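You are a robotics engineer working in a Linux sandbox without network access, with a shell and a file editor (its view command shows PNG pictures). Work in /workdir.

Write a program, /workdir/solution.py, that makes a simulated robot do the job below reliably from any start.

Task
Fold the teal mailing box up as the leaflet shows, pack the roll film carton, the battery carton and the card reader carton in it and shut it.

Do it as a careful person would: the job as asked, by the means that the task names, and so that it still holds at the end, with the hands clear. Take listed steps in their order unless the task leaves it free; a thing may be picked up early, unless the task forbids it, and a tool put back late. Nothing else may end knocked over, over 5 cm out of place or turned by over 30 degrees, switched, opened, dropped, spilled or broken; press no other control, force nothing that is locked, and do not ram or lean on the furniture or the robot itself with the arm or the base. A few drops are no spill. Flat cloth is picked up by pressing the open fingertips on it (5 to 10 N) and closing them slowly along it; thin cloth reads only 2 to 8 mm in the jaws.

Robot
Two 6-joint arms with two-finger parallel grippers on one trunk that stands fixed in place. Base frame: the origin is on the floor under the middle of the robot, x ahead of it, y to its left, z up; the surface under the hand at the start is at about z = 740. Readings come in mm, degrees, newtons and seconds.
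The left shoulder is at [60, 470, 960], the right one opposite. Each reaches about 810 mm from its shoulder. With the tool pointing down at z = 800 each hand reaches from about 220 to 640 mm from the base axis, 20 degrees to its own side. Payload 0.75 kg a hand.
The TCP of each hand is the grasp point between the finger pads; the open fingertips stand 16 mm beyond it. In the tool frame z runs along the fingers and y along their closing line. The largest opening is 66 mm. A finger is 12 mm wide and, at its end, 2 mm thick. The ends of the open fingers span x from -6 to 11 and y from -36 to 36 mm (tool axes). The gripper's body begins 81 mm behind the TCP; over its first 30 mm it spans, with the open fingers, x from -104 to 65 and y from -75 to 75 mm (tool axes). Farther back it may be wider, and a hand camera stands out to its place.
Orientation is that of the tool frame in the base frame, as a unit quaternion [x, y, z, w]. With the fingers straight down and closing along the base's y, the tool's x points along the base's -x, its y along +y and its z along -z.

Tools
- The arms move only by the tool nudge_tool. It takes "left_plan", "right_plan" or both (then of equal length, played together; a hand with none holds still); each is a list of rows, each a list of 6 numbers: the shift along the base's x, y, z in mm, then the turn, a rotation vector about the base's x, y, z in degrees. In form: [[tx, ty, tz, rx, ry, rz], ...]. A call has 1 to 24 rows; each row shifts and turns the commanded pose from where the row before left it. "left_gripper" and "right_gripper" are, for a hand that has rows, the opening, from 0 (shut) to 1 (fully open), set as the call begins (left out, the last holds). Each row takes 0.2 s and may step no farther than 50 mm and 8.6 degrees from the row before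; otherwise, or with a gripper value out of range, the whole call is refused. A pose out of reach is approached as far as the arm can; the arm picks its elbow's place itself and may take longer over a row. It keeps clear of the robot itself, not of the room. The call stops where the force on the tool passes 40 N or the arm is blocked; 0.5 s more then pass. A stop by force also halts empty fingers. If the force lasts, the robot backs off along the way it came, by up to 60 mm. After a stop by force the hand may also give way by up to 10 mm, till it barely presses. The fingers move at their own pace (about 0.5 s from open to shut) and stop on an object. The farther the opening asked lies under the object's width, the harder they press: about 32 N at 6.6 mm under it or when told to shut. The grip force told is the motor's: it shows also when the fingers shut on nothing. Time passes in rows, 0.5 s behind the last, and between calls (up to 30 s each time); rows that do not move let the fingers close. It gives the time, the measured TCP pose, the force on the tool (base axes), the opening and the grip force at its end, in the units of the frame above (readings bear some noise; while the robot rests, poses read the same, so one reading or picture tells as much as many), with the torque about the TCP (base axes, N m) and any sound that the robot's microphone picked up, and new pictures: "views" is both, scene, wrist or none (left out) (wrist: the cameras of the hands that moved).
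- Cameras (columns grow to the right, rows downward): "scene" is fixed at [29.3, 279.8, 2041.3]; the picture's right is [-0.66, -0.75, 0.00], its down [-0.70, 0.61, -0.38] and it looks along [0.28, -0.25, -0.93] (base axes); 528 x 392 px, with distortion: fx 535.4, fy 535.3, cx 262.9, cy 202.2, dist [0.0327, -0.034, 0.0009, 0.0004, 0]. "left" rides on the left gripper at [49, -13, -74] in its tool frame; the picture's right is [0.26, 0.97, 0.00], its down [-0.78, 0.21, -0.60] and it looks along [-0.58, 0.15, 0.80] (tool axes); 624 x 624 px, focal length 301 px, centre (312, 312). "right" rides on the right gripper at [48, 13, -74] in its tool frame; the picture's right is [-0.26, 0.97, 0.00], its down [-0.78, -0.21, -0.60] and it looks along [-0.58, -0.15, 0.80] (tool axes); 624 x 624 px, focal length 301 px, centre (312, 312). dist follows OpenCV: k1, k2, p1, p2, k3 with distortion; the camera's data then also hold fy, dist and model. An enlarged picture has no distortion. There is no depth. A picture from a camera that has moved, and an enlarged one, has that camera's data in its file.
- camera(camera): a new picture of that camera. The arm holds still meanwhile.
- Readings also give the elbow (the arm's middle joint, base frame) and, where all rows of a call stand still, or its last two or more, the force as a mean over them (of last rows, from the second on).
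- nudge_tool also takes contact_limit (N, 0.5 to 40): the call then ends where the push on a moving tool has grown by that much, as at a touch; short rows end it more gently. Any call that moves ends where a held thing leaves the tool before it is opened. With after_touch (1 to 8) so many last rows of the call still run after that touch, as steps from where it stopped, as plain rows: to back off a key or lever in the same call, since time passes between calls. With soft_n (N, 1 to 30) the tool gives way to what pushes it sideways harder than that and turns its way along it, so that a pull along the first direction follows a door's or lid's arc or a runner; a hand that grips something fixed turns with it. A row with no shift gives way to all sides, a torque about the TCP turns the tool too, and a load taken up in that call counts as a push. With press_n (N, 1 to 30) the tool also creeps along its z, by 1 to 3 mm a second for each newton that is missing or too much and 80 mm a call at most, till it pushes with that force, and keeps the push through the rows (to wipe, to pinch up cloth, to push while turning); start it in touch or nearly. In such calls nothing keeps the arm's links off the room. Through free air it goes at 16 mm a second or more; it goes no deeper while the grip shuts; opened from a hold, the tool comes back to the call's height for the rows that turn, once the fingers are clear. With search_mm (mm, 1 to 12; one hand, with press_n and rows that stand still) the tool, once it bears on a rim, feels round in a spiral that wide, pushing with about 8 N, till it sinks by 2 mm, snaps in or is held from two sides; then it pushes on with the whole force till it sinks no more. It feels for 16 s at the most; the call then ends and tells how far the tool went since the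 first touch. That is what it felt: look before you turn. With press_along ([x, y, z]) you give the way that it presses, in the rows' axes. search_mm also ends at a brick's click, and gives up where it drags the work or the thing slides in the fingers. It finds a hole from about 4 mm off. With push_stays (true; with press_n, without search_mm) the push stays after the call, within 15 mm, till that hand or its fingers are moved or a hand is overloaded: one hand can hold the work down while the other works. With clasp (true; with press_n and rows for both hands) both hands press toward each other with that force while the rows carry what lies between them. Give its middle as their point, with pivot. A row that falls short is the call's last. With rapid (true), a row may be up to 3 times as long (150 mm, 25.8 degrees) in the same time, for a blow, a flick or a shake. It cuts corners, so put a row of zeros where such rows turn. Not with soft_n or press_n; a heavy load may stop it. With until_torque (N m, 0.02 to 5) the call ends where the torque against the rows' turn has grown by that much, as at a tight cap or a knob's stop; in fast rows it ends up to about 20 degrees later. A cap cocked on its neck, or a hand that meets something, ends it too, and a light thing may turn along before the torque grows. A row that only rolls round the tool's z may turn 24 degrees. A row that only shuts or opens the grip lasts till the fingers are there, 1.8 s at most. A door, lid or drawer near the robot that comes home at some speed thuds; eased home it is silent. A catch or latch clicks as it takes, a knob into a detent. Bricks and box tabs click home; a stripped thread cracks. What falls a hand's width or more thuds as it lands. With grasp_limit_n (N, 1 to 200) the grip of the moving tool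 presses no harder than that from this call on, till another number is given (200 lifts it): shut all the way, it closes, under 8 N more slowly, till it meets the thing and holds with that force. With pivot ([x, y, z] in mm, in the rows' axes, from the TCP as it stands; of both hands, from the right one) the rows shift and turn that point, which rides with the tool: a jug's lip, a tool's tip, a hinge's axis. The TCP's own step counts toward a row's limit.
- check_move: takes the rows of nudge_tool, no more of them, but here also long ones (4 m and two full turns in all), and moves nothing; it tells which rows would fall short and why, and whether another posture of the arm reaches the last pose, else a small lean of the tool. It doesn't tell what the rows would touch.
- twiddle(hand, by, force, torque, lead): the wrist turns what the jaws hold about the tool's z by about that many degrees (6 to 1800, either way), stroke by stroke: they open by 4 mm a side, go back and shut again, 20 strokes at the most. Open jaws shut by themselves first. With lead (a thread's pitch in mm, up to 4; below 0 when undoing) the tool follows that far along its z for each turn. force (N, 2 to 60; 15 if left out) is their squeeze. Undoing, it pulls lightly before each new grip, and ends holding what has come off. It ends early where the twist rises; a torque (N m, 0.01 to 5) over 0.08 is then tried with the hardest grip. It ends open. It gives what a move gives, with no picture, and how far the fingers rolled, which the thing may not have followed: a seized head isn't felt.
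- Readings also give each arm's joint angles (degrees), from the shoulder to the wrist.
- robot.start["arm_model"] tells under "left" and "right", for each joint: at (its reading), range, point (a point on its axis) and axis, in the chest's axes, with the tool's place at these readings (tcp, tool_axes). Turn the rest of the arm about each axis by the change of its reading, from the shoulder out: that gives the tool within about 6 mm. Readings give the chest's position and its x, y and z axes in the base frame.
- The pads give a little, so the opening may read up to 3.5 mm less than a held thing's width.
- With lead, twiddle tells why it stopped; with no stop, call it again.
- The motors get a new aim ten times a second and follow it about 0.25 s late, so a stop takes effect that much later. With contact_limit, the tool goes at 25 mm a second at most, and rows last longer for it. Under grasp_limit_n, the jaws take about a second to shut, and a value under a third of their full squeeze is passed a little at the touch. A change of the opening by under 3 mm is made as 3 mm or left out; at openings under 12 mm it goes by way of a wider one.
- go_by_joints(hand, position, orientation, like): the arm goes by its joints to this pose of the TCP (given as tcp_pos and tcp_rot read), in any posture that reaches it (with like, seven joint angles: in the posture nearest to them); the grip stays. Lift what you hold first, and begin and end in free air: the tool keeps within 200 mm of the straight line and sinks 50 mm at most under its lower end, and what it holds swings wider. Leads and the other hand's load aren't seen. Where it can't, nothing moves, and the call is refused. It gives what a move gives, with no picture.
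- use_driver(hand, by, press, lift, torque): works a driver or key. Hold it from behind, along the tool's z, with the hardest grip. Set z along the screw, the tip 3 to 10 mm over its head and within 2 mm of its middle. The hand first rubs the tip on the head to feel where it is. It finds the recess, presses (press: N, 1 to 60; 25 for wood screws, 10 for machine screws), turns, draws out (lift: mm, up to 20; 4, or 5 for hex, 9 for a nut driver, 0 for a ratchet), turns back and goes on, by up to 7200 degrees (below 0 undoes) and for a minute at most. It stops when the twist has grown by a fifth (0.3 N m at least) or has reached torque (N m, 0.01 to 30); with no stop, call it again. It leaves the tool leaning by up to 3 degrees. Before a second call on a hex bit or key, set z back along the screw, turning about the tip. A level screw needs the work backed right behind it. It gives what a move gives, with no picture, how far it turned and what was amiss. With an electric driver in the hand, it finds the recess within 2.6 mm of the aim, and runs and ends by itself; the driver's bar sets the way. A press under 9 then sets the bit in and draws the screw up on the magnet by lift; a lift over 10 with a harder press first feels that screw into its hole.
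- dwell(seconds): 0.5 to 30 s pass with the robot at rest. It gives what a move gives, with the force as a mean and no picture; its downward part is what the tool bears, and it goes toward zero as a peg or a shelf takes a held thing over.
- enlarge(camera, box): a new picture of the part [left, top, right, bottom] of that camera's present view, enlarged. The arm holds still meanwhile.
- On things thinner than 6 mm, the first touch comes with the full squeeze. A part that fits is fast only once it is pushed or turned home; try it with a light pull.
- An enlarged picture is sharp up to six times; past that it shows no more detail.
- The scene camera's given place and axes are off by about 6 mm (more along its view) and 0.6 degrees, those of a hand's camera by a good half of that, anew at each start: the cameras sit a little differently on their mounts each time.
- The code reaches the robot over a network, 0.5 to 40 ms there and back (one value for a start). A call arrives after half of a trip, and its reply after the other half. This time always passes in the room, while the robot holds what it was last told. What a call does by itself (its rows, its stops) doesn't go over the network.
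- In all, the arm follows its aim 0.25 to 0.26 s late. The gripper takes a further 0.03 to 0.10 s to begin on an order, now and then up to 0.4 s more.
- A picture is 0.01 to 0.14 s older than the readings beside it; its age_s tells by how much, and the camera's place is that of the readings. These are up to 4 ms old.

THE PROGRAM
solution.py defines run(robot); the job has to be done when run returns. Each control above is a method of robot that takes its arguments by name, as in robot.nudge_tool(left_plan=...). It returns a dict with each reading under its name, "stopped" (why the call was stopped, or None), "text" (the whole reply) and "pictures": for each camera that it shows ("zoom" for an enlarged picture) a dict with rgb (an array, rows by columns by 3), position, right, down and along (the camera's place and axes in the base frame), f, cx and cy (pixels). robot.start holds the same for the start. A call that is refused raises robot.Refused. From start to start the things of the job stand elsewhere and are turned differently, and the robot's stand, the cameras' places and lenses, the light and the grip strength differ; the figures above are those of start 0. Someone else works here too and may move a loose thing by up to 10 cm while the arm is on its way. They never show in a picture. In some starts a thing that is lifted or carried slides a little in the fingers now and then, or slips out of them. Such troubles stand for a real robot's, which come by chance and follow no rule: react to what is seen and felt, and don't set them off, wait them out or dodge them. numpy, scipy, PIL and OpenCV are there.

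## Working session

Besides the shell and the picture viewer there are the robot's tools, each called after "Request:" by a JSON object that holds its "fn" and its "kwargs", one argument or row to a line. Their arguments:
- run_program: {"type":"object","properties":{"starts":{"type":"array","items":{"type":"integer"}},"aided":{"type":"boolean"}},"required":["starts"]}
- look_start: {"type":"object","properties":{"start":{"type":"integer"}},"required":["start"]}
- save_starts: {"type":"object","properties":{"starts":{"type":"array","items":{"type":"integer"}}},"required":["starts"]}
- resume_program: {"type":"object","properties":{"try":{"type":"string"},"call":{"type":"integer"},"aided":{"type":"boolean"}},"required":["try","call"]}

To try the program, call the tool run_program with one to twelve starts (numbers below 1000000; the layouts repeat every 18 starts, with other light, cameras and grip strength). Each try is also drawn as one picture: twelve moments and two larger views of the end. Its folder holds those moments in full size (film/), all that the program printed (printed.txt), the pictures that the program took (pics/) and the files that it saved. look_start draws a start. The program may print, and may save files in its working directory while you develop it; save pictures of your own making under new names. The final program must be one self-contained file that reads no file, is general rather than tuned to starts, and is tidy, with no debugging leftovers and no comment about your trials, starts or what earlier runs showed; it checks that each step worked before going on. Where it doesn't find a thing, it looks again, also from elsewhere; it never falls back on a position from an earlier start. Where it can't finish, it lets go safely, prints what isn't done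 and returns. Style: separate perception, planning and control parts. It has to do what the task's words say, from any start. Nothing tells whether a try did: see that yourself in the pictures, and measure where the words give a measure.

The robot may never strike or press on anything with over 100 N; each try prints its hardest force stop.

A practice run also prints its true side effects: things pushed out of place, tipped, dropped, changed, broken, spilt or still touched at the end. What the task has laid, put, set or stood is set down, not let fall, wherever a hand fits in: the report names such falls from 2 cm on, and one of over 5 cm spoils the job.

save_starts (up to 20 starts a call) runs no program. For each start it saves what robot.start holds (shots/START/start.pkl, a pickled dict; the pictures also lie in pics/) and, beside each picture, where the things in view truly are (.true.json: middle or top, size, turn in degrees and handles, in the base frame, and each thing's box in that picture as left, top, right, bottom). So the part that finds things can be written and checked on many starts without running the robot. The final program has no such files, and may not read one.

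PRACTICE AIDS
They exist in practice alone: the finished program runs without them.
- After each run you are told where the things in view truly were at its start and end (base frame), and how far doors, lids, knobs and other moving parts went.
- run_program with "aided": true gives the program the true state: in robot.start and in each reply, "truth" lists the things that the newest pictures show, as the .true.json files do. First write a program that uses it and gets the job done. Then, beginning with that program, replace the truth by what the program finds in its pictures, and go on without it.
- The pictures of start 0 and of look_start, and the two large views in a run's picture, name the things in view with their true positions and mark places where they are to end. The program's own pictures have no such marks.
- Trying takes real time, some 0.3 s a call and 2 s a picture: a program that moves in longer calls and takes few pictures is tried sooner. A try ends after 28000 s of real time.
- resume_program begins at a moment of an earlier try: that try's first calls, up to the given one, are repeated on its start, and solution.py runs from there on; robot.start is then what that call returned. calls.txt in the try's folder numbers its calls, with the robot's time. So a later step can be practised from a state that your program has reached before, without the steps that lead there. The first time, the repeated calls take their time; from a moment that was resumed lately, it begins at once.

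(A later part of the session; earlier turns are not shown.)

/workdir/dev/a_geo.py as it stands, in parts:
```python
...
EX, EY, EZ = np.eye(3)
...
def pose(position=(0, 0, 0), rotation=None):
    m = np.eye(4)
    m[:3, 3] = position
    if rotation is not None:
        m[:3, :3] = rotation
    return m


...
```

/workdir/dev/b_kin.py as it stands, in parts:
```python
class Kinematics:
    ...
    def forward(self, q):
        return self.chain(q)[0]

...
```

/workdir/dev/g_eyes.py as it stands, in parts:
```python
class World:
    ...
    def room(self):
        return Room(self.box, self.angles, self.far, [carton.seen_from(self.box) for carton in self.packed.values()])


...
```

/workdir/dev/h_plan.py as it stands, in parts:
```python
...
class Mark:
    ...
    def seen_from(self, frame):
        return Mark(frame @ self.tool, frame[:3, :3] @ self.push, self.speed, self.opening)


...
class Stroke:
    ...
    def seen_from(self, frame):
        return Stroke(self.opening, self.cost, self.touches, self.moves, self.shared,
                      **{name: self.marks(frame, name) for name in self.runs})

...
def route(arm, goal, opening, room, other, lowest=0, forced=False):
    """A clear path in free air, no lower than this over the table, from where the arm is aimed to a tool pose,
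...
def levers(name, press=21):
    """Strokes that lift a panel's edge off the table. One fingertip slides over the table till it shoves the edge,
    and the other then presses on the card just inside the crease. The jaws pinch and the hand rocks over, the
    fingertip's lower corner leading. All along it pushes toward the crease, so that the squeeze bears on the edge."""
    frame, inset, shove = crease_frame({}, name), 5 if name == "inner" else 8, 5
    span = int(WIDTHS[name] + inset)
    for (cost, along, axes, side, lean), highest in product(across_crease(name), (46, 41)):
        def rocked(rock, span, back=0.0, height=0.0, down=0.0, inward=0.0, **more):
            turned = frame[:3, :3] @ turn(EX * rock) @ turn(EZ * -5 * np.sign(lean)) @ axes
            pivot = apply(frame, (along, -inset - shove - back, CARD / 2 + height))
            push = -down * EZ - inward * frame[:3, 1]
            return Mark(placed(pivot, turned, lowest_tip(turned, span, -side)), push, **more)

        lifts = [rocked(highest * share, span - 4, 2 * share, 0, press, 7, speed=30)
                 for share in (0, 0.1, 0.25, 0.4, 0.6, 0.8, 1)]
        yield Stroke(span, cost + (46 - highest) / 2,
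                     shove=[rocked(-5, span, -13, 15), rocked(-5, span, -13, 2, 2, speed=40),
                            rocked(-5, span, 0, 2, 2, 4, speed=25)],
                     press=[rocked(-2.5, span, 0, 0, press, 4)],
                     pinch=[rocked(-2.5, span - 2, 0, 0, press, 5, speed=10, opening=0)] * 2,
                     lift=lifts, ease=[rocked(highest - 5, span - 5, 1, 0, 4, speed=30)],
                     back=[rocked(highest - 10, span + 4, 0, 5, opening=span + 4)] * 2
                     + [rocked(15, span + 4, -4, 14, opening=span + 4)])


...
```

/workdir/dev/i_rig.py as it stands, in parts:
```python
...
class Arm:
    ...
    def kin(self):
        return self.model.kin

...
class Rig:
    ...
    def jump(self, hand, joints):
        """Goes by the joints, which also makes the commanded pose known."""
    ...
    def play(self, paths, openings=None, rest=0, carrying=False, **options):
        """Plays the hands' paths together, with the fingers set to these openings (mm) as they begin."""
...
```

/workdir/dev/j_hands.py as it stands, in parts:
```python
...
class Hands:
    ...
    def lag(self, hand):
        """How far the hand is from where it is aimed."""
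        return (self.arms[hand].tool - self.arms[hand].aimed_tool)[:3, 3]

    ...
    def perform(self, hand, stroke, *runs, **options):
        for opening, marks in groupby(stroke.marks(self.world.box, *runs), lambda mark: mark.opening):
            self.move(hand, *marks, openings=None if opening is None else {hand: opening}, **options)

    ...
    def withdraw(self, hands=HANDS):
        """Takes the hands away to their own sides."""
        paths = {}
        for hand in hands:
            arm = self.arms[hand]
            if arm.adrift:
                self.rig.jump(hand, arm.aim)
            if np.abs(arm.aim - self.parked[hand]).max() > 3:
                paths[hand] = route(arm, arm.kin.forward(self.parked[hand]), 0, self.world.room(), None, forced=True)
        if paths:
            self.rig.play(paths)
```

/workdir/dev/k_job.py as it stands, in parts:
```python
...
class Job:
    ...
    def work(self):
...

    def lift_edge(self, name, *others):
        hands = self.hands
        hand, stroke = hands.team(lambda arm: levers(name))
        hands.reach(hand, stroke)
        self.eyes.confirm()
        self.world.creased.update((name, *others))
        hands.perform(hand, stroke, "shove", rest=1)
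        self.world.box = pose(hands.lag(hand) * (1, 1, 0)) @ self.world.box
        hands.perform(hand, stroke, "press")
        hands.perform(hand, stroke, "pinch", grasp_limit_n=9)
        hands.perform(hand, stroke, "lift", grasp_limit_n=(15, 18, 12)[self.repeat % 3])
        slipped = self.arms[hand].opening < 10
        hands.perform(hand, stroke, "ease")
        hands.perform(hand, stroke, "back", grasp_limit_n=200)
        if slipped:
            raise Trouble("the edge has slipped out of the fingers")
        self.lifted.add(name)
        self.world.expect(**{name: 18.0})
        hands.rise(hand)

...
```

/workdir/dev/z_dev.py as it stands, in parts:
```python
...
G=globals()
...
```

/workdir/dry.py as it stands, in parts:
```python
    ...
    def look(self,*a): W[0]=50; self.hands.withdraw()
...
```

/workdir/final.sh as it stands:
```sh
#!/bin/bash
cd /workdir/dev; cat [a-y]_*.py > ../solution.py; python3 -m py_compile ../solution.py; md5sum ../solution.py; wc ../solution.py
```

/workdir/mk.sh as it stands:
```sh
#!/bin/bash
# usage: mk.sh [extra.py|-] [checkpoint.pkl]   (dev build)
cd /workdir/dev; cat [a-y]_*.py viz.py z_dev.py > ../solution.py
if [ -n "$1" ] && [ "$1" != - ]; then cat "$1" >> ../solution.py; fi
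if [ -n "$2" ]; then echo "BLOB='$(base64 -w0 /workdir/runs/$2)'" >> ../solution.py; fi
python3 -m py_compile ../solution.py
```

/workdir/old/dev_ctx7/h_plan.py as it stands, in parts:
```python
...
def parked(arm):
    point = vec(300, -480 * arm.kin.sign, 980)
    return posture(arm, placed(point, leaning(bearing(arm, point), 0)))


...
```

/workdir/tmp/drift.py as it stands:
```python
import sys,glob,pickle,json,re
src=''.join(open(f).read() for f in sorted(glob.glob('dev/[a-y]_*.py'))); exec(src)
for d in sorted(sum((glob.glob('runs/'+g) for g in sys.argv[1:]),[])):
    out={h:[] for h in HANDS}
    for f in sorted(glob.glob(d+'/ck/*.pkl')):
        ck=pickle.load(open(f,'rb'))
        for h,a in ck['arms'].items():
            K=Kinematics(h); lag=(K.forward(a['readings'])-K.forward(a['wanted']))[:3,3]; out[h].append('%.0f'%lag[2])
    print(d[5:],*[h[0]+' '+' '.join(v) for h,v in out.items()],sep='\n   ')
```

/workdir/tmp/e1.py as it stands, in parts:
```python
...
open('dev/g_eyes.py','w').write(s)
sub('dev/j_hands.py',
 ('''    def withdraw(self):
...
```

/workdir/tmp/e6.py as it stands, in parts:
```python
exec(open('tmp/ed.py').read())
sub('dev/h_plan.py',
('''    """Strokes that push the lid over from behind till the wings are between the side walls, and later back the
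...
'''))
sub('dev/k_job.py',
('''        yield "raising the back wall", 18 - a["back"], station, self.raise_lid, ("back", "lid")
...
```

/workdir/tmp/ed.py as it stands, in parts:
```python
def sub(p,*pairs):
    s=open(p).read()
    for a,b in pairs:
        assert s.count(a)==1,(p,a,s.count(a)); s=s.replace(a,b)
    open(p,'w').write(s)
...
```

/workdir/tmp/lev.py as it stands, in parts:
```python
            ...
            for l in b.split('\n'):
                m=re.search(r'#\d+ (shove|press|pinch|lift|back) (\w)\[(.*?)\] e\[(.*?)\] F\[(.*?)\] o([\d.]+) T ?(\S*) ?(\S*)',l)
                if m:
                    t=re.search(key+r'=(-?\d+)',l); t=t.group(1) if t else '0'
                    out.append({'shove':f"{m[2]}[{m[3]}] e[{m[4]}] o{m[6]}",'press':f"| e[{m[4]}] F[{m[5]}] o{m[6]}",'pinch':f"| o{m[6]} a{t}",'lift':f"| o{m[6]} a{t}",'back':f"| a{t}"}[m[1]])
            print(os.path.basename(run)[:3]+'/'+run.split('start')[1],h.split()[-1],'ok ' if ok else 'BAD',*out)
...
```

```bash
cd /workdir && cat tmp/ed.py && python3 - <<'E'
exec(open('tmp/ed.py').read())
sub('dev/h_plan.py','''                     shove=[rocked(-5, span, -13, 15), rocked(-5, span, -13, 2, 2, speed=40),
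                            rocked(-5, span, 0, 2, 2, 4, speed=25)],
''','''                     land=[rocked(-5, span, -13, 15), rocked(-5, span, -13, 2, 2, speed=40)],
                     shove=[rocked(-5, span, -12, 2, 2, 0.3), rocked(-5, span, 0, 2, 2, 4, speed=25)],
''')
sub('dev/k_job.py','''    def lift_edge(self, name, *others):
        hands = self.hands
''','''    def lift_edge(self, name, *others):
        """A fingertip that stays above its aim would pass over the edge, so the stroke is lowered by as much.
        Further tries vary its height and the squeeze."""
        hands = self.hands
''')
sub('dev/k_job.py','''        hands.perform(hand, stroke, "shove", rest=1)
''','''        hands.perform(hand, stroke, "land", rest=1)
        stroke = stroke.seen_from(pose(-np.clip(hands.lag(hand)[2] - 1, 0, 4) * EZ))
        hands.perform(hand, stroke.seen_from(pose((0, 0, -2, 1)[self.repeat % 4] * EZ)), "shove", rest=1)
''')
sub('dev/j_hands.py','''        """Takes the hands away to their own sides."""
        paths = {}
        for hand in hands:
            arm = self.arms[hand]
            if arm.adrift:
                self.rig.jump(hand, arm.aim)
            if np.abs(arm.aim - self.parked[hand]).max() > 3:
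                paths[hand] = route(arm, arm.kin.forward(self.parked[hand]), 0, self.world.room(), None, forced=True)
        if paths:
            self.rig.play(paths)
''','''        """Takes the hands away to their own sides. Over many rows the commanded pose strays from what is known
        of it, so it is set anew before a hand leaves there."""
        paths = {}
        for hand in hands:
            arm = self.arms[hand]
            if np.abs(arm.aim - self.parked[hand]).max() > 3:
                if arm.adrift:
                    self.rig.jump(hand, arm.aim)
                paths[hand] = route(arm, arm.kin.forward(self.parked[hand]), 0, self.world.room(), None, forced=True)
            arm.adrift = True
        if paths:
            self.rig.play(paths)
''')
E
grep -n "adrift\|rig.play\|\.jump(" dev/g_eyes.py dev/j_hands.py dev/k_job.py | cut -c1-130
```

```text
def sub(p,*pairs):
    s=open(p).read()
    for a,b in pairs:
        assert s.count(a)==1,(p,a,s.count(a)); s=s.replace(a,b)
    open(p,'w').write(s)
def between(p,a,b,new):
    s=open(p).read(); i=s.index(a); j=s.index(b,i) if b else len(s); open(p,'w').write(s[:i]+new+s[j:])
dev/g_eyes.py:49:            self.rig.play({hand: arm.swing(q)}, {hand: 66}, rest=2, views="wrist")
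dev/g_eyes.py:56:        self.rig.play({hand: arm.swing(self.hands.parked[hand])})
dev/g_eyes.py:63:            self.rig.jump(hand, self.hands.parked[hand])
dev/j_hands.py:50:        if arm.adrift:
dev/j_hands.py:51:            self.rig.jump(hand, arm.aim)
dev/j_hands.py:52:        self.rig.play({hand: route(arm, tool, opening, self.world.room(), self.arms[other(hand)])}, {hand: openi
dev/j_hands.py:59:        self.rig.play({hand: self.arms[hand].line(marks)}, **options)
dev/j_hands.py:72:        self.rig.play({hand: []})
dev/j_hands.py:85:            self.rig.play({hand: [(self.arms[hand].aim, self.arms[hand].push - np.clip(0.7 * lag, -6, 6))]
dev/j_hands.py:94:            self.rig.play({hand: [(arm.aim, arm.push - min(1 + 0.6 * self.lag(hand)[2], 3) * EZ)]}, rest=1)
dev/j_hands.py:107:        self.rig.play(paths)
dev/j_hands.py:113:            self.rig.play({}, openings, rest=2, grasp_limit_n=200)
dev/j_hands.py:121:            if arm.adrift:
dev/j_hands.py:122:                self.rig.jump(hand, arm.aim)
dev/j_hands.py:126:            self.rig.play(paths)
dev/k_job.py:139:            self.rig.play(paths, rest=1)
dev/k_job.py:382:        self.rig.play({}, {hand: 0}, rest=4, grasp_limit_n=18)
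dev/k_job.py:394:        self.rig.play({hand: route(arm, above, round(arm.opening), self.world.room(), None, lowest=95)}, carrying
dev/k_job.py:402:        self.rig.play({}, {hand: carton.size[1] + 9}, rest=2, grasp_limit_n=200)Traceback (most recent call last):
  File "<stdin>", line 2, in <module>
  File "<string>", line 3, in sub
ValueError: too many values to unpack (expected 2)
```

```bash
cd /workdir && python3 - <<'E'
exec(open('tmp/ed.py').read())
sub('dev/h_plan.py',('''                     shove=[rocked(-5, span, -13, 15), rocked(-5, span, -13, 2, 2, speed=40),
                            rocked(-5, span, 0, 2, 2, 4, speed=25)],
''','''                     land=[rocked(-5, span, -13, 15), rocked(-5, span, -13, 2, 2, speed=40)],
                     shove=[rocked(-5, span, -13, 2, 2), rocked(-5, span, 0, 2, 2, 4, speed=25)],
'''))
sub('dev/k_job.py',('''    def lift_edge(self, name, *others):
        hands = self.hands
''','''    def lift_edge(self, name, *others):
        """A fingertip that stays above its aim would pass over the edge, so the stroke is lowered by as much.
        Further tries vary its height and the squeeze."""
        hands = self.hands
'''),('''        hands.perform(hand, stroke, "shove", rest=1)
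''','''        hands.perform(hand, stroke, "land", rest=1)
        stroke = stroke.seen_from(pose(-np.clip(hands.lag(hand)[2] - 1, 0, 4) * EZ))
        hands.perform(hand, stroke.seen_from(pose((0, 0, -2, 1)[self.repeat % 4] * EZ)), "shove", rest=1)
'''))
sub('dev/j_hands.py',('''        """Takes the hands away to their own sides."""
        paths = {}
        for hand in hands:
            arm = self.arms[hand]
            if arm.adrift:
                self.rig.jump(hand, arm.aim)
            if np.abs(arm.aim - self.parked[hand]).max() > 3:
                paths[hand] = route(arm, arm.kin.forward(self.parked[hand]), 0, self.world.room(), None, forced=True)
        if paths:
            self.rig.play(paths)
''','''        """Takes the hands away to their own sides. Over many rows the commanded pose strays from what is known
        of it, so it is set anew before a hand leaves there."""
        paths = {}
        for hand in hands:
            arm = self.arms[hand]
            if np.abs(arm.aim - self.parked[hand]).max() > 3:
                if arm.adrift:
                    self.rig.jump(hand, arm.aim)
                paths[hand] = route(arm, arm.kin.forward(self.parked[hand]), 0, self.world.room(), None, forced=True)
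            arm.adrift = True
        if paths:
            self.rig.play(paths)
'''))
E
sed -i "s/(shove|press|pinch|lift|back)/(land|shove|press|pinch|lift|back)/; s/out.append({'shove'/out.append({'land':f\"z{m[4].split()[2]}\",'shove'/" tmp/lev.py
cat > tmp/x_77b.py <<'E'
def main(job):
    job.eyes.look()
    for a in job.arms.values(): a.adrift=False
    G['STOP']=lambda job,what: what.startswith('squaring') or job.tries[what]>4
    job.work()
E
./mk.sh /workdir/tmp/x_77b.py 084_start77/ck/333.pkl
```

```text
(no output)
```

Request:
{"fn": "resume_program", "kwargs": {
  "try": "083_start77",
  "call": 373,
  "aided": true
}}

```text
start 77: the program ran to its end; ended at 1000 s after 92 calls; force stops 0; side effects: none; picture: runs/094_start77/film.png
truly, at the start (base frame, mm): teal mailing box middle [352.0, 77.0, 741.0], turned -2.0 degrees; roll film carton middle [536.0, -252.0, 762.0], turned 82.0 degrees; teal mailing box inside top [352.0, 79.0, 743.0], turned -2.0 degrees; battery carton middle [453.0, -230.0, 759.0], turned 73.0 degrees; card reader carton middle [369.0, -217.0, 758.0], turned 81.0 degrees; teal mailing box back wall middle [356.0, 176.0, 741.0], turned to -0.0 degrees (shut 90.0, open 0.0); teal mailing box left side middle [239.0, 82.0, 741.0], turned to -0.0 degrees (shut 90.0, open 0.0); teal mailing box left back ear middle [243.0, 180.0, 741.0], turned to 0.0 degrees (shut 90.0, open 0.0); teal mailing box front wall middle [348.0, -21.0, 741.0], turned to -0.0 degrees (shut 90.0, open 0.0); teal mailing box right side middle [465.0, 73.0, 741.0], turned to -0.0 degrees (shut 90.0, open 0.0); teal mailing box right back ear middle [469.0, 170.0, 741.0], turned to 0.0 degrees (shut 90.0, open 0.0); teal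 mailing box wall top middle [347.0, -51.0, 741.0], turned to -0.0 degrees (shut 90.0, open 0.0); teal mailing box lid middle [360.0, 269.0, 741.0], turned to 0.0 degrees (shut 90.0, open 0.0); teal mailing box left front ear middle [235.0, -15.0, 741.0], turned to -0.0 degrees (shut 90.0, open 0.0); teal mailing box right front ear middle [461.0, -25.0, 741.0], turned to -0.0 degrees (shut 90.0, open 0.0); teal mailing box left lid wing middle [258.0, 276.0, 741.0], turned to 0.0 degrees (shut 90.0, open 0.0)
truly, at the end (base frame, mm): teal mailing box middle [325.0, 40.0, 741.0], turned 0.0 degrees; roll film carton middle [536.0, -252.0, 762.0], turned 82.0 degrees; teal mailing box inside top [325.0, 42.0, 743.0], turned 0.0 degrees; battery carton middle [453.0, -230.0, 759.0], turned 73.0 degrees; card reader carton middle [369.0, -217.0, 758.0], turned 81.0 degrees; teal mailing box lid flap middle [327.0, 312.0, 759.0], turned to 51.8 degrees (shut 90.0, open 0.0); yellow plug middle [439.0, -451.0, 747.0], turned -90.0 degrees; blue plug middle [449.0, 560.0, 746.0], turned -90.0 degrees; green plug middle [447.0, -414.0, 746.0], turned -90.0 degrees; white plug middle [450.0, -380.0, 745.0], turned -90.0 degrees; red plug middle [449.0, 600.0, 746.0], turned -90.0 degrees; teal mailing box left lid wing middle [245.0, 235.0, 761.0], turned to 90.9 degrees (shut 90.0, open 0.0); teal mailing box right lid wing middle [408.0, 234.0, 761.0], turned to 90.0 degrees (shut 90.0, open 0.0); teal mailing box lid middle [326.0, 232.0, 741.0], turned to -0.0 degrees (shut 90.0, open 0.0); mail order work board middle [453.0, -233.0, 744.0], turned 78.0 degrees; yellow lead middle [620.0, -450.0, 743.0]
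truly, parts that move: teal mailing box back wall turns from 90 (shut) to 0 (open) degrees: -0 at the start, -0.3 to 0.2 on the way, 0 at the end; teal mailing box left side turns from 90 (shut) to 0 (open) degrees: -0 at the start, -0 to 89 on the way, 88.9 at the end; teal mailing box left back ear turns from 90 (shut) to 0 (open) degrees: 0 at the start, 0 to 72.8 on the way, 72.5 at the end; teal mailing box front wall turns from 90 (shut) to 0 (open) degrees: -0 at the start, -0 to 89.7 on the way, 89.6 at the end; teal mailing box right side turns from 90 (shut) to 0 (open) degrees: -0 at the start, -0 to 89 on the way, 88.8 at the end; teal mailing box right back ear turns from 90 (shut) to 0 (open) degrees: 0 at the start, 0 to 72.8 on the way, 72.5 at the end; teal mailing box wall top turns from 90 (shut) to 0 (open) degrees: -0 at the start, -0 to 81.7 on the way, 77.9 at the end; teal mailing box lid turns from 90 (shut) to 0 (open) degrees: 0 at the start, -0.1 to 0.1 on the way, -0 at the end
While lifting the left wing: the edge has slipped out of the fingers
```

```bash
cd /workdir && python3 tmp/lev.py all '094_*' | cut -c1-150; python3 tmp/drift.py '094_*'; grep -c go_by runs/094_start77/calls.txt; grep '!!' runs/094_start77/log.txt | cut -c1-200 | head -5
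```

```text
094/77 1 BAD z2 L[-92 209 5] e[4 -1 3] o53.1 | e[0 0 1] F[-11 3 19] o53.4 | o51.9 a0 | o0.0 a12 | a12
094/77 2 ok  z0 L[-97 211 4] e[-1 1 -0] o53.4 | e[0 0 -0] F[-9 2 18] o53.1 | o52.5 a12 | o40.6 a60 | a29
094/77 1 ok  z-0 L[-1 269 2] e[-1 -2 -0] o52.2 | e[0 -0 -1] F[-4 8 17] o52.2 | o51.9 a0 | o41.5 a48 | a15
{('flap', True): [0, 1], ('wingL', False): [0, 1], ('wingL', True): [1, 0]}
094_start77
   l 1 2 3 -0 0 1 -1 -1 1
   r 1 2 1 1 1 0 0 -0 2
12
  #398 !! stopped in row 2 (left hand): the held thing left the tool; the commanded pose is now the measured one
```

```bash
cd /workdir && ./final.sh && awk 'length>120' solution.py | wc -l && wc -l solution.py && md5sum solution.py old/final_v4.py && diff old/final_v4.py solution.py
```

```text
57dfd8949dea9eb47ca013967483f94d  ../solution.py
  2578  16062 131298 ../solution.py
0
2578 solution.py
57dfd8949dea9eb47ca013967483f94d  solution.py
139fae65c52511c19296426399cba1aa  old/final_v4.py
1352,1353c1352,1353
<                      shove=[rocked(-5, span, -13, 15), rocked(-5, span, -13, 2, 2, speed=40),
<                             rocked(-5, span, 0, 2, 2, 4, speed=25)],
---
>                      land=[rocked(-5, span, -13, 15), rocked(-5, span, -13, 2, 2, speed=40)],
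>                      shove=[rocked(-5, span, -13, 2, 2), rocked(-5, span, 0, 2, 2, 4, speed=25)],
2066c2066,2067
<         """Takes the hands away to their own sides."""
---
>         """Takes the hands away to their own sides. Over many rows the commanded pose strays from what is known
>         of it, so it is set anew before a hand leaves there."""
2070,2071d2070
<             if arm.adrift:
<                 self.rig.jump(hand, arm.aim)
2072a2072,2073
>                 if arm.adrift:
>                     self.rig.jump(hand, arm.aim)
2073a2075
>             arm.adrift = True
2249a2252,2253
>         """A fingertip that stays above its aim would pass over the edge, so the stroke is lowered by as much.
>         Further tries vary its height and the squeeze."""
2255c2259,2261
<         hands.perform(hand, stroke, "shove", rest=1)
---
>         hands.perform(hand, stroke, "land", rest=1)
>         stroke = stroke.seen_from(pose(-np.clip(hands.lag(hand)[2] - 1, 0, 4) * EZ))
>         hands.perform(hand, stroke.seen_from(pose((0, 0, -2, 1)[self.repeat % 4] * EZ)), "shove", rest=1)
```

```bash
cd /workdir && sed -n 2055,2082p solution.py && sed -n 2245,2290p solution.py && cp solution.py old/final_v5.py && rm -rf old/dev_v5 && cp -r dev old/dev_v5 && python3 -c "import ast;ast.parse(open('solution.py').read())"
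```

```text
            paths[hand] = arm.line([Mark(here), Mark(top)])
        self.rig.play(paths)

    def let_go(self, *hands):
        """Frees the hands from whatever they pinch or press."""
        openings = {hand: self.arms[hand].opening + 22 for hand in hands if self.arms[hand].pinching}
        if openings:
            self.rig.play({}, openings, rest=2, grasp_limit_n=200)
        self.rise(*hands, by=60)

    def withdraw(self, hands=HANDS):
        """Takes the hands away to their own sides. Over many rows the commanded pose strays from what is known
        of it, so it is set anew before a hand leaves there."""
        paths = {}
        for hand in hands:
            arm = self.arms[hand]
            if np.abs(arm.aim - self.parked[hand]).max() > 3:
                if arm.adrift:
                    self.rig.jump(hand, arm.aim)
                paths[hand] = route(arm, arm.kin.forward(self.parked[hand]), 0, self.world.room(), None, forced=True)
            arm.adrift = True
        if paths:
            self.rig.play(paths)


# ----------------------------------------------------------------------------------------------------------------------
# The job
# ----------------------------------------------------------------------------------------------------------------------
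        self.world.creased.update(resting)
        self.hands.perform(hand, stroke, "fold", rest=1)
        self.hands.perform(hand, stroke, "ease")
        self.world.expect(**resting)
        self.hands.rise(*HANDS)

    def lift_edge(self, name, *others):
        """A fingertip that stays above its aim would pass over the edge, so the stroke is lowered by as much.
        Further tries vary its height and the squeeze."""
        hands = self.hands
        hand, stroke = hands.team(lambda arm: levers(name))
        hands.reach(hand, stroke)
        self.eyes.confirm()
        self.world.creased.update((name, *others))
        hands.perform(hand, stroke, "land", rest=1)
        stroke = stroke.seen_from(pose(-np.clip(hands.lag(hand)[2] - 1, 0, 4) * EZ))
        hands.perform(hand, stroke.seen_from(pose((0, 0, -2, 1)[self.repeat % 4] * EZ)), "shove", rest=1)
        self.world.box = pose(hands.lag(hand) * (1, 1, 0)) @ self.world.box
        hands.perform(hand, stroke, "press")
        hands.perform(hand, stroke, "pinch", grasp_limit_n=9)
        hands.perform(hand, stroke, "lift", grasp_limit_n=(15, 18, 12)[self.repeat % 3])
        slipped = self.arms[hand].opening < 10
        hands.perform(hand, stroke, "ease")
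        hands.perform(hand, stroke, "back", grasp_limit_n=200)
        if slipped:
            raise Trouble("the edge has slipped out of the fingers")
        self.lifted.add(name)
        self.world.expect(**{name: 18.0})
        hands.rise(hand)

    def fold_up(self, name):
        if name[:4] == "side":
            deepest, rests, spots = 150, 68, [(0, -45), (30 if name == "sideL" else -30, 45), (0, 45)]
        else:
            deepest, rests, spots = *((108, 52) if name == "flap" else (172, 92)), [(0, 40), (0, 20), (0, 0)]
        hand, stroke = self.held_down(lambda arm: folds(self.world.angles, name, deepest), spots)
        if self.repeat:
            self.lifted.discard(name)
        self.fold_over(hand, stroke, **{name: rests})

    def fold_ear(self, name):
        world, end = self.world, -1 if name[3] == "F" else 1
        spots = [(0, -end * 45), (0, -end * 100), (0, end * 100), (0, end * 150)]
        if is_locked(world.angles):
            spots = list(product((0, -35, 35), (0, -20)))
        hand, stroke = self.held_down(lambda arm: ear_pushes(arm, world.box, world.angles, name), spots)
```

Request:
{"fn": "run_program", "kwargs": {
  "starts": [84,85,86,87,88,89,90,91,92,93,94,95]
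}}

```text
start 84: the program ran to its end; ended at 1408 s after 690 calls; force stops 1, the hardest at 40 N; side effects: none; picture: runs/095_start84/film.png
truly, at the start (base frame, mm): teal mailing box middle [437.0, 149.0, 741.0], turned -8.0 degrees; roll film carton middle [417.0, -311.0, 762.0], turned 4.0 degrees; teal mailing box inside top [437.0, 151.0, 743.0], turned -8.0 degrees; battery carton middle [420.0, -226.0, 759.0], turned -5.0 degrees; card reader carton middle [415.0, -141.0, 758.0], turned 3.0 degrees; teal mailing box left front ear middle [311.0, 68.0, 741.0], turned to -0.0 degrees (shut 90.0, open 0.0); teal mailing box left side middle [324.0, 165.0, 741.0], turned to -0.0 degrees (shut 90.0, open 0.0); teal mailing box front wall middle [423.0, 52.0, 741.0], turned to -0.0 degrees (shut 90.0, open 0.0); teal mailing box wall top middle [419.0, 22.0, 741.0], turned to -0.0 degrees (shut 90.0, open 0.0); teal mailing box inner wall middle [415.0, -7.0, 741.0], turned to -0.0 degrees (shut 90.0, open 0.0); mail order work board middle [417.0, -226.0, 744.0], turned 0.0 degrees; teal mailing box left back ear middle [338.0, 262.0, 741.0], turned to 0.0 degrees (shut 90.0, open 0.0); teal mailing box back wall middle [450.0, 247.0, 741.0], turned to -0.0 degrees (shut 90.0, open 0.0); teal mailing box right front ear middle [535.0, 37.0, 741.0], turned to -0.0 degrees (shut 90.0, open 0.0); teal mailing box right side middle [549.0, 134.0, 741.0], turned to -0.0 degrees (shut 90.0, open 0.0); teal mailing box right back ear middle [562.0, 230.0, 741.0], turned to 0.0 degrees (shut 90.0, open 0.0)
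truly, at the end (base frame, mm): teal mailing box middle [338.0, 24.0, 741.0], turned -6.0 degrees; blue plug middle [550.0, 660.0, 746.0], turned -90.0 degrees; red plug middle [550.0, 700.0, 746.0], turned -90.0 degrees; yellow plug middle [539.0, -351.0, 747.0], turned -90.0 degrees; mail order work board middle [417.0, -226.0, 744.0], turned 0.0 degrees; green plug middle [547.0, -314.0, 746.0], turned -90.0 degrees; white plug middle [550.0, -280.0, 745.0], turned -90.0 degrees
truly, parts that move: teal mailing box left front ear turns from 90 (shut) to 0 (open) degrees: -0 at the start, -12.4 to 142.8 on the way, 89.6 at the end; teal mailing box left side turns from 90 (shut) to 0 (open) degrees: -0 at the start, -0 to 141.5 on the way, 89.5 at the end; teal mailing box front wall turns from 90 (shut) to 0 (open) degrees: -0 at the start, -0.2 to 91.4 on the way, 89.5 at the end; teal mailing box wall top turns from 90 (shut) to 0 (open) degrees: -0 at the start, -0.4 to 89.1 on the way, 87.9 at the end; teal mailing box inner wall turns from 90 (shut) to 0 (open) degrees: -0 at the start, -0.1 to 120.5 on the way, 91.4 at the end; teal mailing box left back ear turns from 90 (shut) to 0 (open) degrees: 0 at the start, -12.4 to 172 on the way, 90.3 at the end; teal mailing box back wall turns from 90 (shut) to 0 (open) degrees: -0 at the start, -1.4 to 90.5 on the way, 88.9 at the end; teal mailing box right front ear turns from 90 (shut) to 0 (open) degrees: -0 at the start, -11.7 to 145.9 on the way, 89.6 at the end
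While lifting the left side wall: the edge has slipped out of the fingers
While lifting the left wing: the edge has slipped out of the fingers
While lifting the lid flap: the edge has slipped out of the fingers
While squaring the right back ear: a move was cut short: stopped in row 13 (right hand): the force on the tool passed its limit at 40 N (the readings are from after the stop); the commanded pose is now the measured one
The box is folded, packed and shut.

start 85: the program ran to its end; ended at 1532 s after 765 calls; force stops 2, the hardest at 40 N; side effects: none; picture: runs/095_start85/film.png
truly, at the start (base frame, mm): teal mailing box middle [341.0, 126.0, 741.0], turned -11.0 degrees; roll film carton middle [502.0, -159.0, 762.0], turned 93.0 degrees; teal mailing box inside top [341.0, 128.0, 743.0], turned -11.0 degrees; battery carton middle [417.0, -155.0, 759.0], turned 84.0 degrees; card reader carton middle [332.0, -159.0, 758.0], turned 92.0 degrees; mail order work board middle [417.0, -158.0, 744.0], turned 89.0 degrees; white plug middle [450.0, -280.0, 745.0], turned -90.0 degrees; green plug middle [447.0, -314.0, 746.0], turned -90.0 degrees; teal mailing box inner wall middle [312.0, -29.0, 741.0], turned to -0.0 degrees (shut 90.0, open 0.0); yellow plug middle [439.0, -351.0, 747.0], turned -90.0 degrees; teal mailing box wall top middle [317.0, 0.0, 741.0], turned to -0.0 degrees (shut 90.0, open 0.0); teal mailing box back wall middle [359.0, 223.0, 741.0], turned to -0.0 degrees (shut 90.0, open 0.0); teal mailing box right front ear middle [434.0, 10.0, 741.0], turned to -0.0 degrees (shut 90.0, open 0.0); teal mailing box left side middle [230.0, 147.0, 741.0], turned to -0.0 degrees (shut 90.0, open 0.0);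 teal mailing box left back ear middle [248.0, 243.0, 741.0], turned to 0.0 degrees (shut 90.0, open 0.0); teal mailing box front wall middle [323.0, 29.0, 741.0], turned to -0.0 degrees (shut 90.0, open 0.0)
truly, at the end (base frame, mm): teal mailing box middle [335.0, 26.0, 741.0], turned -6.0 degrees; teal mailing box inside top [335.0, 27.0, 743.0], turned -6.0 degrees; yellow plug middle [439.0, -351.0, 747.0], turned -90.0 degrees; green plug middle [447.0, -314.0, 746.0], turned -90.0 degrees; blue plug middle [450.0, 660.0, 746.0], turned -90.0 degrees; white plug middle [450.0, -280.0, 745.0], turned -90.0 degrees; red plug middle [450.0, 700.0, 746.0], turned -90.0 degrees; mail order work board middle [418.0, -158.0, 744.0], turned 89.0 degrees; yellow lead middle [620.0, -350.0, 743.0]; teal mailing box left back ear middle [286.0, 100.0, 768.0], turned to 89.6 degrees (shut 90.0, open 0.0); blue lead middle [620.0, 660.0, 743.0]; teal mailing box back wall middle [343.0, 98.0, 768.0], turned to 87.9 degrees (shut 90.0, open 0.0); green lead middle [620.0, -315.0, 743.0]
truly, parts that move: teal mailing box inner wall turns from 90 (shut) to 0 (open) degrees: -0 at the start, -0.1 to 120.2 on the way, 91.1 at the end; teal mailing box wall top turns from 90 (shut) to 0 (open) degrees: -0 at the start, -0 to 89.7 on the way, 88.3 at the end; teal mailing box back wall turns from 90 (shut) to 0 (open) degrees: -0 at the start, -2 to 90.5 on the way, 87.9 at the end; teal mailing box right front ear turns from 90 (shut) to 0 (open) degrees: -0 at the start, -9.1 to 145.8 on the way, 89.6 at the end; teal mailing box left side turns from 90 (shut) to 0 (open) degrees: -0 at the start, -0 to 141.7 on the way, 89.5 at the end; teal mailing box left back ear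 turns from 90 (shut) to 0 (open) degrees: 0 at the start, -12.6 to 172 on the way, 89.6 at the end; teal mailing box front wall turns from 90 (shut) to 0 (open) degrees: -0 at the start, -0.2 to 90.9 on the way, 89.5 at the end; teal mailing box lid flap turns from 90 (shut) to 0 (open) degrees: 0 at the start, 0 to 111.6 on the way, 85.8 at the end
While lifting the right side wall: the edge has slipped out of the fingers
While lifting the right side wall: a move was cut short: stopped in row 14 (left hand): the force on the tool passed its limit at 40 N (the readings are from after the stop); the commanded pose is now the measured one
While lifting the left side wall: the edge has slipped out of the fingers
While lifting the right wing: the edge has slipped out of the fingers
While lifting the left wing: the edge has slipped out of the fingers
While squaring the right back ear: a move was cut short: stopped in row 14 (right hand): the force on the tool passed its limit at 40 N (the readings are from after the stop); the commanded pose is now the measured one
The box is folded, packed and shut.

start 86: the program ran to its end; ended at 1262 s after 619 calls; force stops 1, the hardest at 40 N; side effects: none; picture: runs/095_start86/film.png
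truly, at the start (base frame, mm): teal mailing box middle [398.0, 127.0, 741.0], turned 25.0 degrees; roll film carton middle [542.0, -146.0, 762.0], turned 103.0 degrees; teal mailing box inside top [397.0, 129.0, 743.0], turned 25.0 degrees; battery carton middle [457.0, -157.0, 759.0], turned 94.0 degrees; card reader carton middle [374.0, -175.0, 758.0], turned 102.0 degrees; mail order work board middle [458.0, -160.0, 744.0], turned 99.0 degrees; teal mailing box back wall middle [356.0, 216.0, 741.0], turned to -0.0 degrees (shut 90.0, open 0.0); teal mailing box left front ear middle [336.0, -9.0, 741.0], turned to -0.0 degrees (shut 90.0, open 0.0); teal mailing box inner wall middle [464.0, -16.0, 741.0], turned to -0.0 degrees (shut 90.0, open 0.0); teal mailing box right back ear middle [459.0, 263.0, 741.0], turned to 0.0 degrees (shut 90.0, open 0.0); teal mailing box left back ear middle [254.0, 168.0, 741.0], turned to 0.0 degrees (shut 90.0, open 0.0); teal mailing box lid middle [317.0, 301.0, 741.0], turned to -0.0 degrees (shut 90.0, open 0.0); teal mailing box right side middle [500.0, 175.0, 741.0], turned to -0.0 degrees (shut 90.0, open 0.0); teal mailing box wall top middle [452.0, 11.0, 741.0], turned to -0.0 degrees (shut 90.0, open 0.0); teal mailing box left side middle [295.0, 79.0, 741.0], turned to -0.0 degrees (shut 90.0, open 0.0); white plug middle [550.0, -280.0, 745.0], turned -90.0 degrees
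truly, at the end (base frame, mm): teal mailing box middle [339.0, 31.0, 741.0], turned -6.0 degrees; teal mailing box inside top [339.0, 32.0, 743.0], turned -6.0 degrees; yellow plug middle [539.0, -351.0, 747.0], turned -90.0 degrees; green plug middle [547.0, -314.0, 746.0], turned -90.0 degrees; blue plug middle [550.0, 660.0, 746.0], turned -90.0 degrees; white plug middle [550.0, -280.0, 745.0], turned -90.0 degrees; red plug middle [550.0, 700.0, 746.0], turned -90.0 degrees; mail order work board middle [458.0, -160.0, 744.0], turned 99.0 degrees; teal mailing box left back ear middle [289.0, 105.0, 768.0], turned to 89.6 degrees (shut 90.0, open 0.0); teal mailing box back wall middle [346.0, 103.0, 768.0], turned to 87.7 degrees (shut 90.0, open 0.0)
truly, parts that move: teal mailing box back wall turns from 90 (shut) to 0 (open) degrees: -0 at the start, -1.3 to 90.6 on the way, 87.7 at the end; teal mailing box left front ear turns from 90 (shut) to 0 (open) degrees: -0 at the start, -10.1 to 143.8 on the way, 89.6 at the end; teal mailing box inner wall turns from 90 (shut) to 0 (open) degrees: -0 at the start, -0 to 120.4 on the way, 91.4 at the end; teal mailing box right back ear turns from 90 (shut) to 0 (open) degrees: 0 at the start, -7.3 to 172 on the way, 91 at the end; teal mailing box left back ear turns from 90 (shut) to 0 (open) degrees: 0 at the start, -10 to 172 on the way, 89.6 at the end; teal mailing box lid turns from 90 (shut) to 0 (open) degrees: -0 at the start, -0.2 to 94 on the way, 94 at the end; teal mailing box right side turns from 90 (shut) to 0 (open) degrees: -0 at the start, -0 to 139 on the way, 89.5 at the end; teal mailing box wall top turns from 90 (shut) to 0 (open) degrees: -0 at the start, -0.3 to 89.3 on the way, 87.8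 at the end
While squaring the right back ear: a move was cut short: stopped in row 14 (right hand): the force on the tool passed its limit at 40 N (the readings are from after the stop); the commanded pose is now the measured one
The box is folded, packed and shut.

start 87: the program ran to its end; ended at 1417 s after 705 calls; force stops 1, the hardest at 40 N; side effects: none; picture: runs/095_start87/film.png
truly, at the start (base frame, mm): teal mailing box middle [346.0, 163.0, 741.0], turned -180.0 degrees; roll film carton middle [329.0, -221.0, 762.0], turned -79.0 degrees; teal mailing box inside top [346.0, 161.0, 743.0], turned -180.0 degrees; battery carton middle [414.0, -214.0, 759.0], turned -88.0 degrees; card reader carton middle [498.0, -199.0, 758.0], turned -80.0 degrees; teal mailing box back wall middle [346.0, 64.0, 741.0], turned to -0.0 degrees (shut 90.0, open 0.0); teal mailing box right side middle [232.0, 162.0, 741.0], turned to -0.0 degrees (shut 90.0, open 0.0); teal mailing box right back ear middle [233.0, 64.0, 741.0], turned to 0.0 degrees (shut 90.0, open 0.0); teal mailing box left side middle [459.0, 163.0, 741.0], turned to -0.0 degrees (shut 90.0, open 0.0); teal mailing box front wall middle [345.0, 261.0, 741.0], turned to -0.0 degrees (shut 90.0, open 0.0); teal mailing box left back ear middle [459.0, 66.0, 741.0], turned to 0.0 degrees (shut 90.0, open 0.0); teal mailing box lid middle [347.0, -29.0, 741.0], turned to 0.0 degrees (shut 90.0, open 0.0); teal mailing box wall top middle [345.0, 291.0, 741.0], turned to -0.0 degrees (shut 90.0, open 0.0); teal mailing box right front ear middle [232.0, 259.0, 741.0], turned to -0.0 degrees (shut 90.0, open 0.0); teal mailing box left front ear middle [458.0, 261.0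, 741.0], turned to -0.0 degrees (shut 90.0, open 0.0); teal mailing box right lid wing middle [245.0, -33.0, 741.0], turned to 0.0 degrees (shut 90.0, open 0.0)
truly, at the end (base frame, mm): teal mailing box middle [342.0, 22.0, 741.0], turned -6.0 degrees; teal mailing box inside top [342.0, 24.0, 743.0], turned -6.0 degrees; yellow plug middle [489.0, -401.0, 747.0], turned -90.0 degrees; green plug middle [497.0, -364.0, 746.0], turned -90.0 degrees; blue plug middle [500.0, 610.0, 746.0], turned -90.0 degrees; white plug middle [500.0, -330.0, 745.0], turned -90.0 degrees; red plug middle [500.0, 650.0, 746.0], turned -90.0 degrees; mail order work board middle [414.0, -211.0, 744.0], turned -83.0 degrees; teal mailing box left back ear middle [293.0, 97.0, 768.0], turned to 89.5 degrees (shut 90.0, open 0.0); teal mailing box back wall middle [350.0, 94.0, 768.0], turned to 87.7 degrees (shut 90.0, open 0.0)
truly, parts that move: teal mailing box back wall turns from 90 (shut) to 0 (open) degrees: -0 at the start, -1.2 to 90.5 on the way, 87.7 at the end; teal mailing box right side turns from 90 (shut) to 0 (open) degrees: -0 at the start, -0 to 140.7 on the way, 89.4 at the end; teal mailing box right back ear turns from 90 (shut) to 0 (open) degrees: 0 at the start, -10.6 to 172 on the way, 90.8 at the end; teal mailing box left side turns from 90 (shut) to 0 (open) degrees: -0 at the start, -0 to 142.5 on the way, 89.4 at the end; teal mailing box front wall turns from 90 (shut) to 0 (open) degrees: -0 at the start, -0.3 to 90.9 on the way, 89.5 at the end; teal mailing box left back ear turns from 90 (shut) to 0 (open) degrees: 0 at the start, -14.5 to 172 on the way, 89.5 at the end; teal mailing box lid turns from 90 (shut) to 0 (open) degrees: 0 at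 the start, -0.2 to 93.4 on the way, 93.4 at the end; teal mailing box wall top turns from 90 (shut) to 0 (open) degrees: -0 at the start, -0.3 to 89 on the way, 88.5 at the end
While sliding the box: a pose was out of the right hand's reach
While lifting the left wing: a move was cut short: stopped in row 5 (left hand): the force on the tool passed its limit at 40 N (the readings are from after the stop); the commanded pose is now the measured one
The box is folded, packed and shut.

start 88: the program ran to its end; ended at 1388 s after 685 calls; force stops 1, the hardest at 40 N; side effects: none; picture: runs/095_start88/film.png
truly, at the start (base frame, mm): teal mailing box middle [400.0, 106.0, 741.0], turned -1.0 degrees; roll film carton middle [549.0, -167.0, 762.0], turned 92.0 degrees; teal mailing box inside top [400.0, 107.0, 743.0], turned -1.0 degrees; battery carton middle [464.0, -161.0, 759.0], turned 83.0 degrees; card reader carton middle [379.0, -163.0, 758.0], turned 91.0 degrees; white plug middle [500.0, -330.0, 745.0], turned -90.0 degrees; green plug middle [497.0, -364.0, 746.0], turned -90.0 degrees; mail order work board middle [464.0, -164.0, 744.0], turned 88.0 degrees; yellow plug middle [489.0, -401.0, 747.0], turned -90.0 degrees; teal mailing box left side middle [287.0, 108.0, 741.0], turned to -0.0 degrees (shut 90.0, open 0.0); teal mailing box front wall middle [398.0, 7.0, 741.0], turned to -0.0 degrees (shut 90.0, open 0.0); teal mailing box left front ear middle [285.0, 10.0, 741.0], turned to -0.0 degrees (shut 90.0, open 0.0); teal mailing box wall top middle [398.0, -22.0, 741.0], turned to -0.0 degrees (shut 90.0, open 0.0); teal mailing box inner wall middle [397.0, -52.0, 741.0], turned to -0.0 degrees (shut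 90.0, open 0.0); teal mailing box back wall middle [402.0, 204.0, 741.0], turned to -0.0 degrees (shut 90.0, open 0.0); teal mailing box left back ear middle [289.0, 205.0, 741.0], turned to 0.0 degrees (shut 90.0, open 0.0)
truly, at the end (base frame, mm): teal mailing box middle [338.0, 30.0, 741.0], turned -6.0 degrees; teal mailing box inside top [339.0, 31.0, 743.0], turned -6.0 degrees; blue plug middle [500.0, 610.0, 746.0], turned -90.0 degrees; yellow plug middle [489.0, -401.0, 747.0], turned -90.0 degrees; red plug middle [500.0, 650.0, 746.0], turned -90.0 degrees; green plug middle [497.0, -364.0, 746.0], turned -90.0 degrees; white plug middle [500.0, -330.0, 745.0], turned -90.0 degrees; teal mailing box left back ear middle [288.0, 104.0, 768.0], turned to 89.5 degrees (shut 90.0, open 0.0); teal mailing box back wall middle [346.0, 102.0, 768.0], turned to 87.7 degrees (shut 90.0, open 0.0)
truly, parts that move: teal mailing box left side turns from 90 (shut) to 0 (open) degrees: -0 at the start, -0 to 140.5 on the way, 89.5 at the end; teal mailing box front wall turns from 90 (shut) to 0 (open) degrees: -0 at the start, -0.2 to 90.8 on the way, 89.5 at the end; teal mailing box left front ear turns from 90 (shut) to 0 (open) degrees: -0 at the start, -10.6 to 145.1 on the way, 89.6 at the end; teal mailing box wall top turns from 90 (shut) to 0 (open) degrees: -0 at the start, -0 to 89.1 on the way, 88.4 at the end; teal mailing box inner wall turns from 90 (shut) to 0 (open) degrees: -0 at the start, -0.1 to 121.5 on the way, 91.4 at the end; teal mailing box back wall turns from 90 (shut) to 0 (open) degrees: -0 at the start, -1.5 to 90.5 on the way, 87.7 at the end; teal mailing box left back ear turns from 90 (shut) to 0 (open) degrees: 0 at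 the start, -10.6 to 172 on the way, 89.5 at the end; teal mailing box lid flap turns from 90 (shut) to 0 (open) degrees: 0 at the start, 0 to 110.5 on the way, 85.4 at the end
While lifting the right wing: the edge has slipped out of the fingers
While lifting the left wing: a move was cut short: stopped in row 16 (left hand): the force on the tool passed its limit at 40 N (the readings are from after the stop); the commanded pose is now the measured one
While pressing the lid: the box has been moved
The box is folded, packed and shut.

start 89: the program ran to its end; ended at 1293 s after 646 calls; force stops 1, the hardest at 40 N; side effects: none; picture: runs/095_start89/film.png
truly, at the start (base frame, mm): teal mailing box middle [329.0, 125.0, 741.0], turned 13.0 degrees; roll film carton middle [312.0, -198.0, 762.0], turned -84.0 degrees; teal mailing box inside top [329.0, 127.0, 743.0], turned 13.0 degrees; battery carton middle [397.0, -199.0, 759.0], turned -93.0 degrees; card reader carton middle [482.0, -192.0, 758.0], turned -85.0 degrees; teal mailing box right side middle [440.0, 150.0, 741.0], turned to -0.0 degrees (shut 90.0, open 0.0); teal mailing box right back ear middle [418.0, 245.0, 741.0], turned to 0.0 degrees (shut 90.0, open 0.0); teal mailing box back wall middle [308.0, 221.0, 741.0], turned to -0.0 degrees (shut 90.0, open 0.0); mail order work board middle [397.0, -196.0, 744.0], turned -88.0 degrees; white plug middle [500.0, -330.0, 745.0], turned -90.0 degrees; teal mailing box right front ear middle [461.0, 55.0, 741.0], turned to -0.0 degrees (shut 90.0, open 0.0); teal mailing box front wall middle [351.0, 29.0, 741.0], turned to -0.0 degrees (shut 90.0, open 0.0); green plug middle [497.0, -364.0, 746.0], turned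 -90.0 degrees; yellow plug middle [489.0, -401.0, 747.0], turned -90.0 degrees; teal mailing box wall top middle [357.0, 0.0, 741.0], turned to -0.0 degrees (shut 90.0, open 0.0); teal mailing box right lid wing middle [386.0, 337.0, 741.0], turned to 0.0 degrees (shut 90.0, open 0.0)
truly, at the end (base frame, mm): teal mailing box middle [335.0, 30.0, 741.0], turned -5.0 degrees; teal mailing box inside top [335.0, 32.0, 743.0], turned -5.0 degrees; yellow plug middle [489.0, -401.0, 747.0], turned -90.0 degrees; green plug middle [497.0, -364.0, 746.0], turned -90.0 degrees; blue plug middle [500.0, 610.0, 746.0], turned -90.0 degrees; white plug middle [500.0, -330.0, 745.0], turned -90.0 degrees; red plug middle [500.0, 650.0, 746.0], turned -90.0 degrees; mail order work board middle [397.0, -196.0, 744.0], turned -88.0 degrees; teal mailing box left back ear middle [284.0, 104.0, 768.0], turned to 89.5 degrees (shut 90.0, open 0.0); teal mailing box back wall middle [341.0, 102.0, 768.0], turned to 87.7 degrees (shut 90.0, open 0.0)
truly, parts that move: teal mailing box right side turns from 90 (shut) to 0 (open) degrees: -0 at the start, -0 to 138.7 on the way, 89.5 at the end; teal mailing box right back ear turns from 90 (shut) to 0 (open) degrees: 0 at the start, -6.9 to 172 on the way, 91.1 at the end; teal mailing box back wall turns from 90 (shut) to 0 (open) degrees: -0 at the start, -1.4 to 90.5 on the way, 87.7 at the end; teal mailing box right front ear turns from 90 (shut) to 0 (open) degrees: -0 at the start, -6.9 to 147.7 on the way, 89.6 at the end; teal mailing box front wall turns from 90 (shut) to 0 (open) degrees: -0 at the start, -0.2 to 91 on the way, 89.5 at the end; teal mailing box wall top turns from 90 (shut) to 0 (open) degrees: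 -0 at the start, -0.3 to 91.9 on the way, 90.9 at the end; teal mailing box right lid wing turns from 90 (shut) to 0 (open) degrees: 0 at the start, 0 to 172 on the way, 90.3 at the end; teal mailing box lid flap turns from 90 (shut) to 0 (open) degrees: 0 at the start, 0 to 113.5 on the way, 85.7 at the end
While lifting the right side wall: the edge has slipped out of the fingers
While lifting the right wing: the edge has slipped out of the fingers
While lifting the lid flap: a move was cut short: stopped in row 17 (left hand): the force on the tool passed its limit at 40 N (the readings are from after the stop); the commanded pose is now the measured one
The box is folded, packed and shut.

start 90: the program ran to its end; ended at 1311 s after 629 calls; force stops 0; side effects: none; picture: runs/095_start90/film.png
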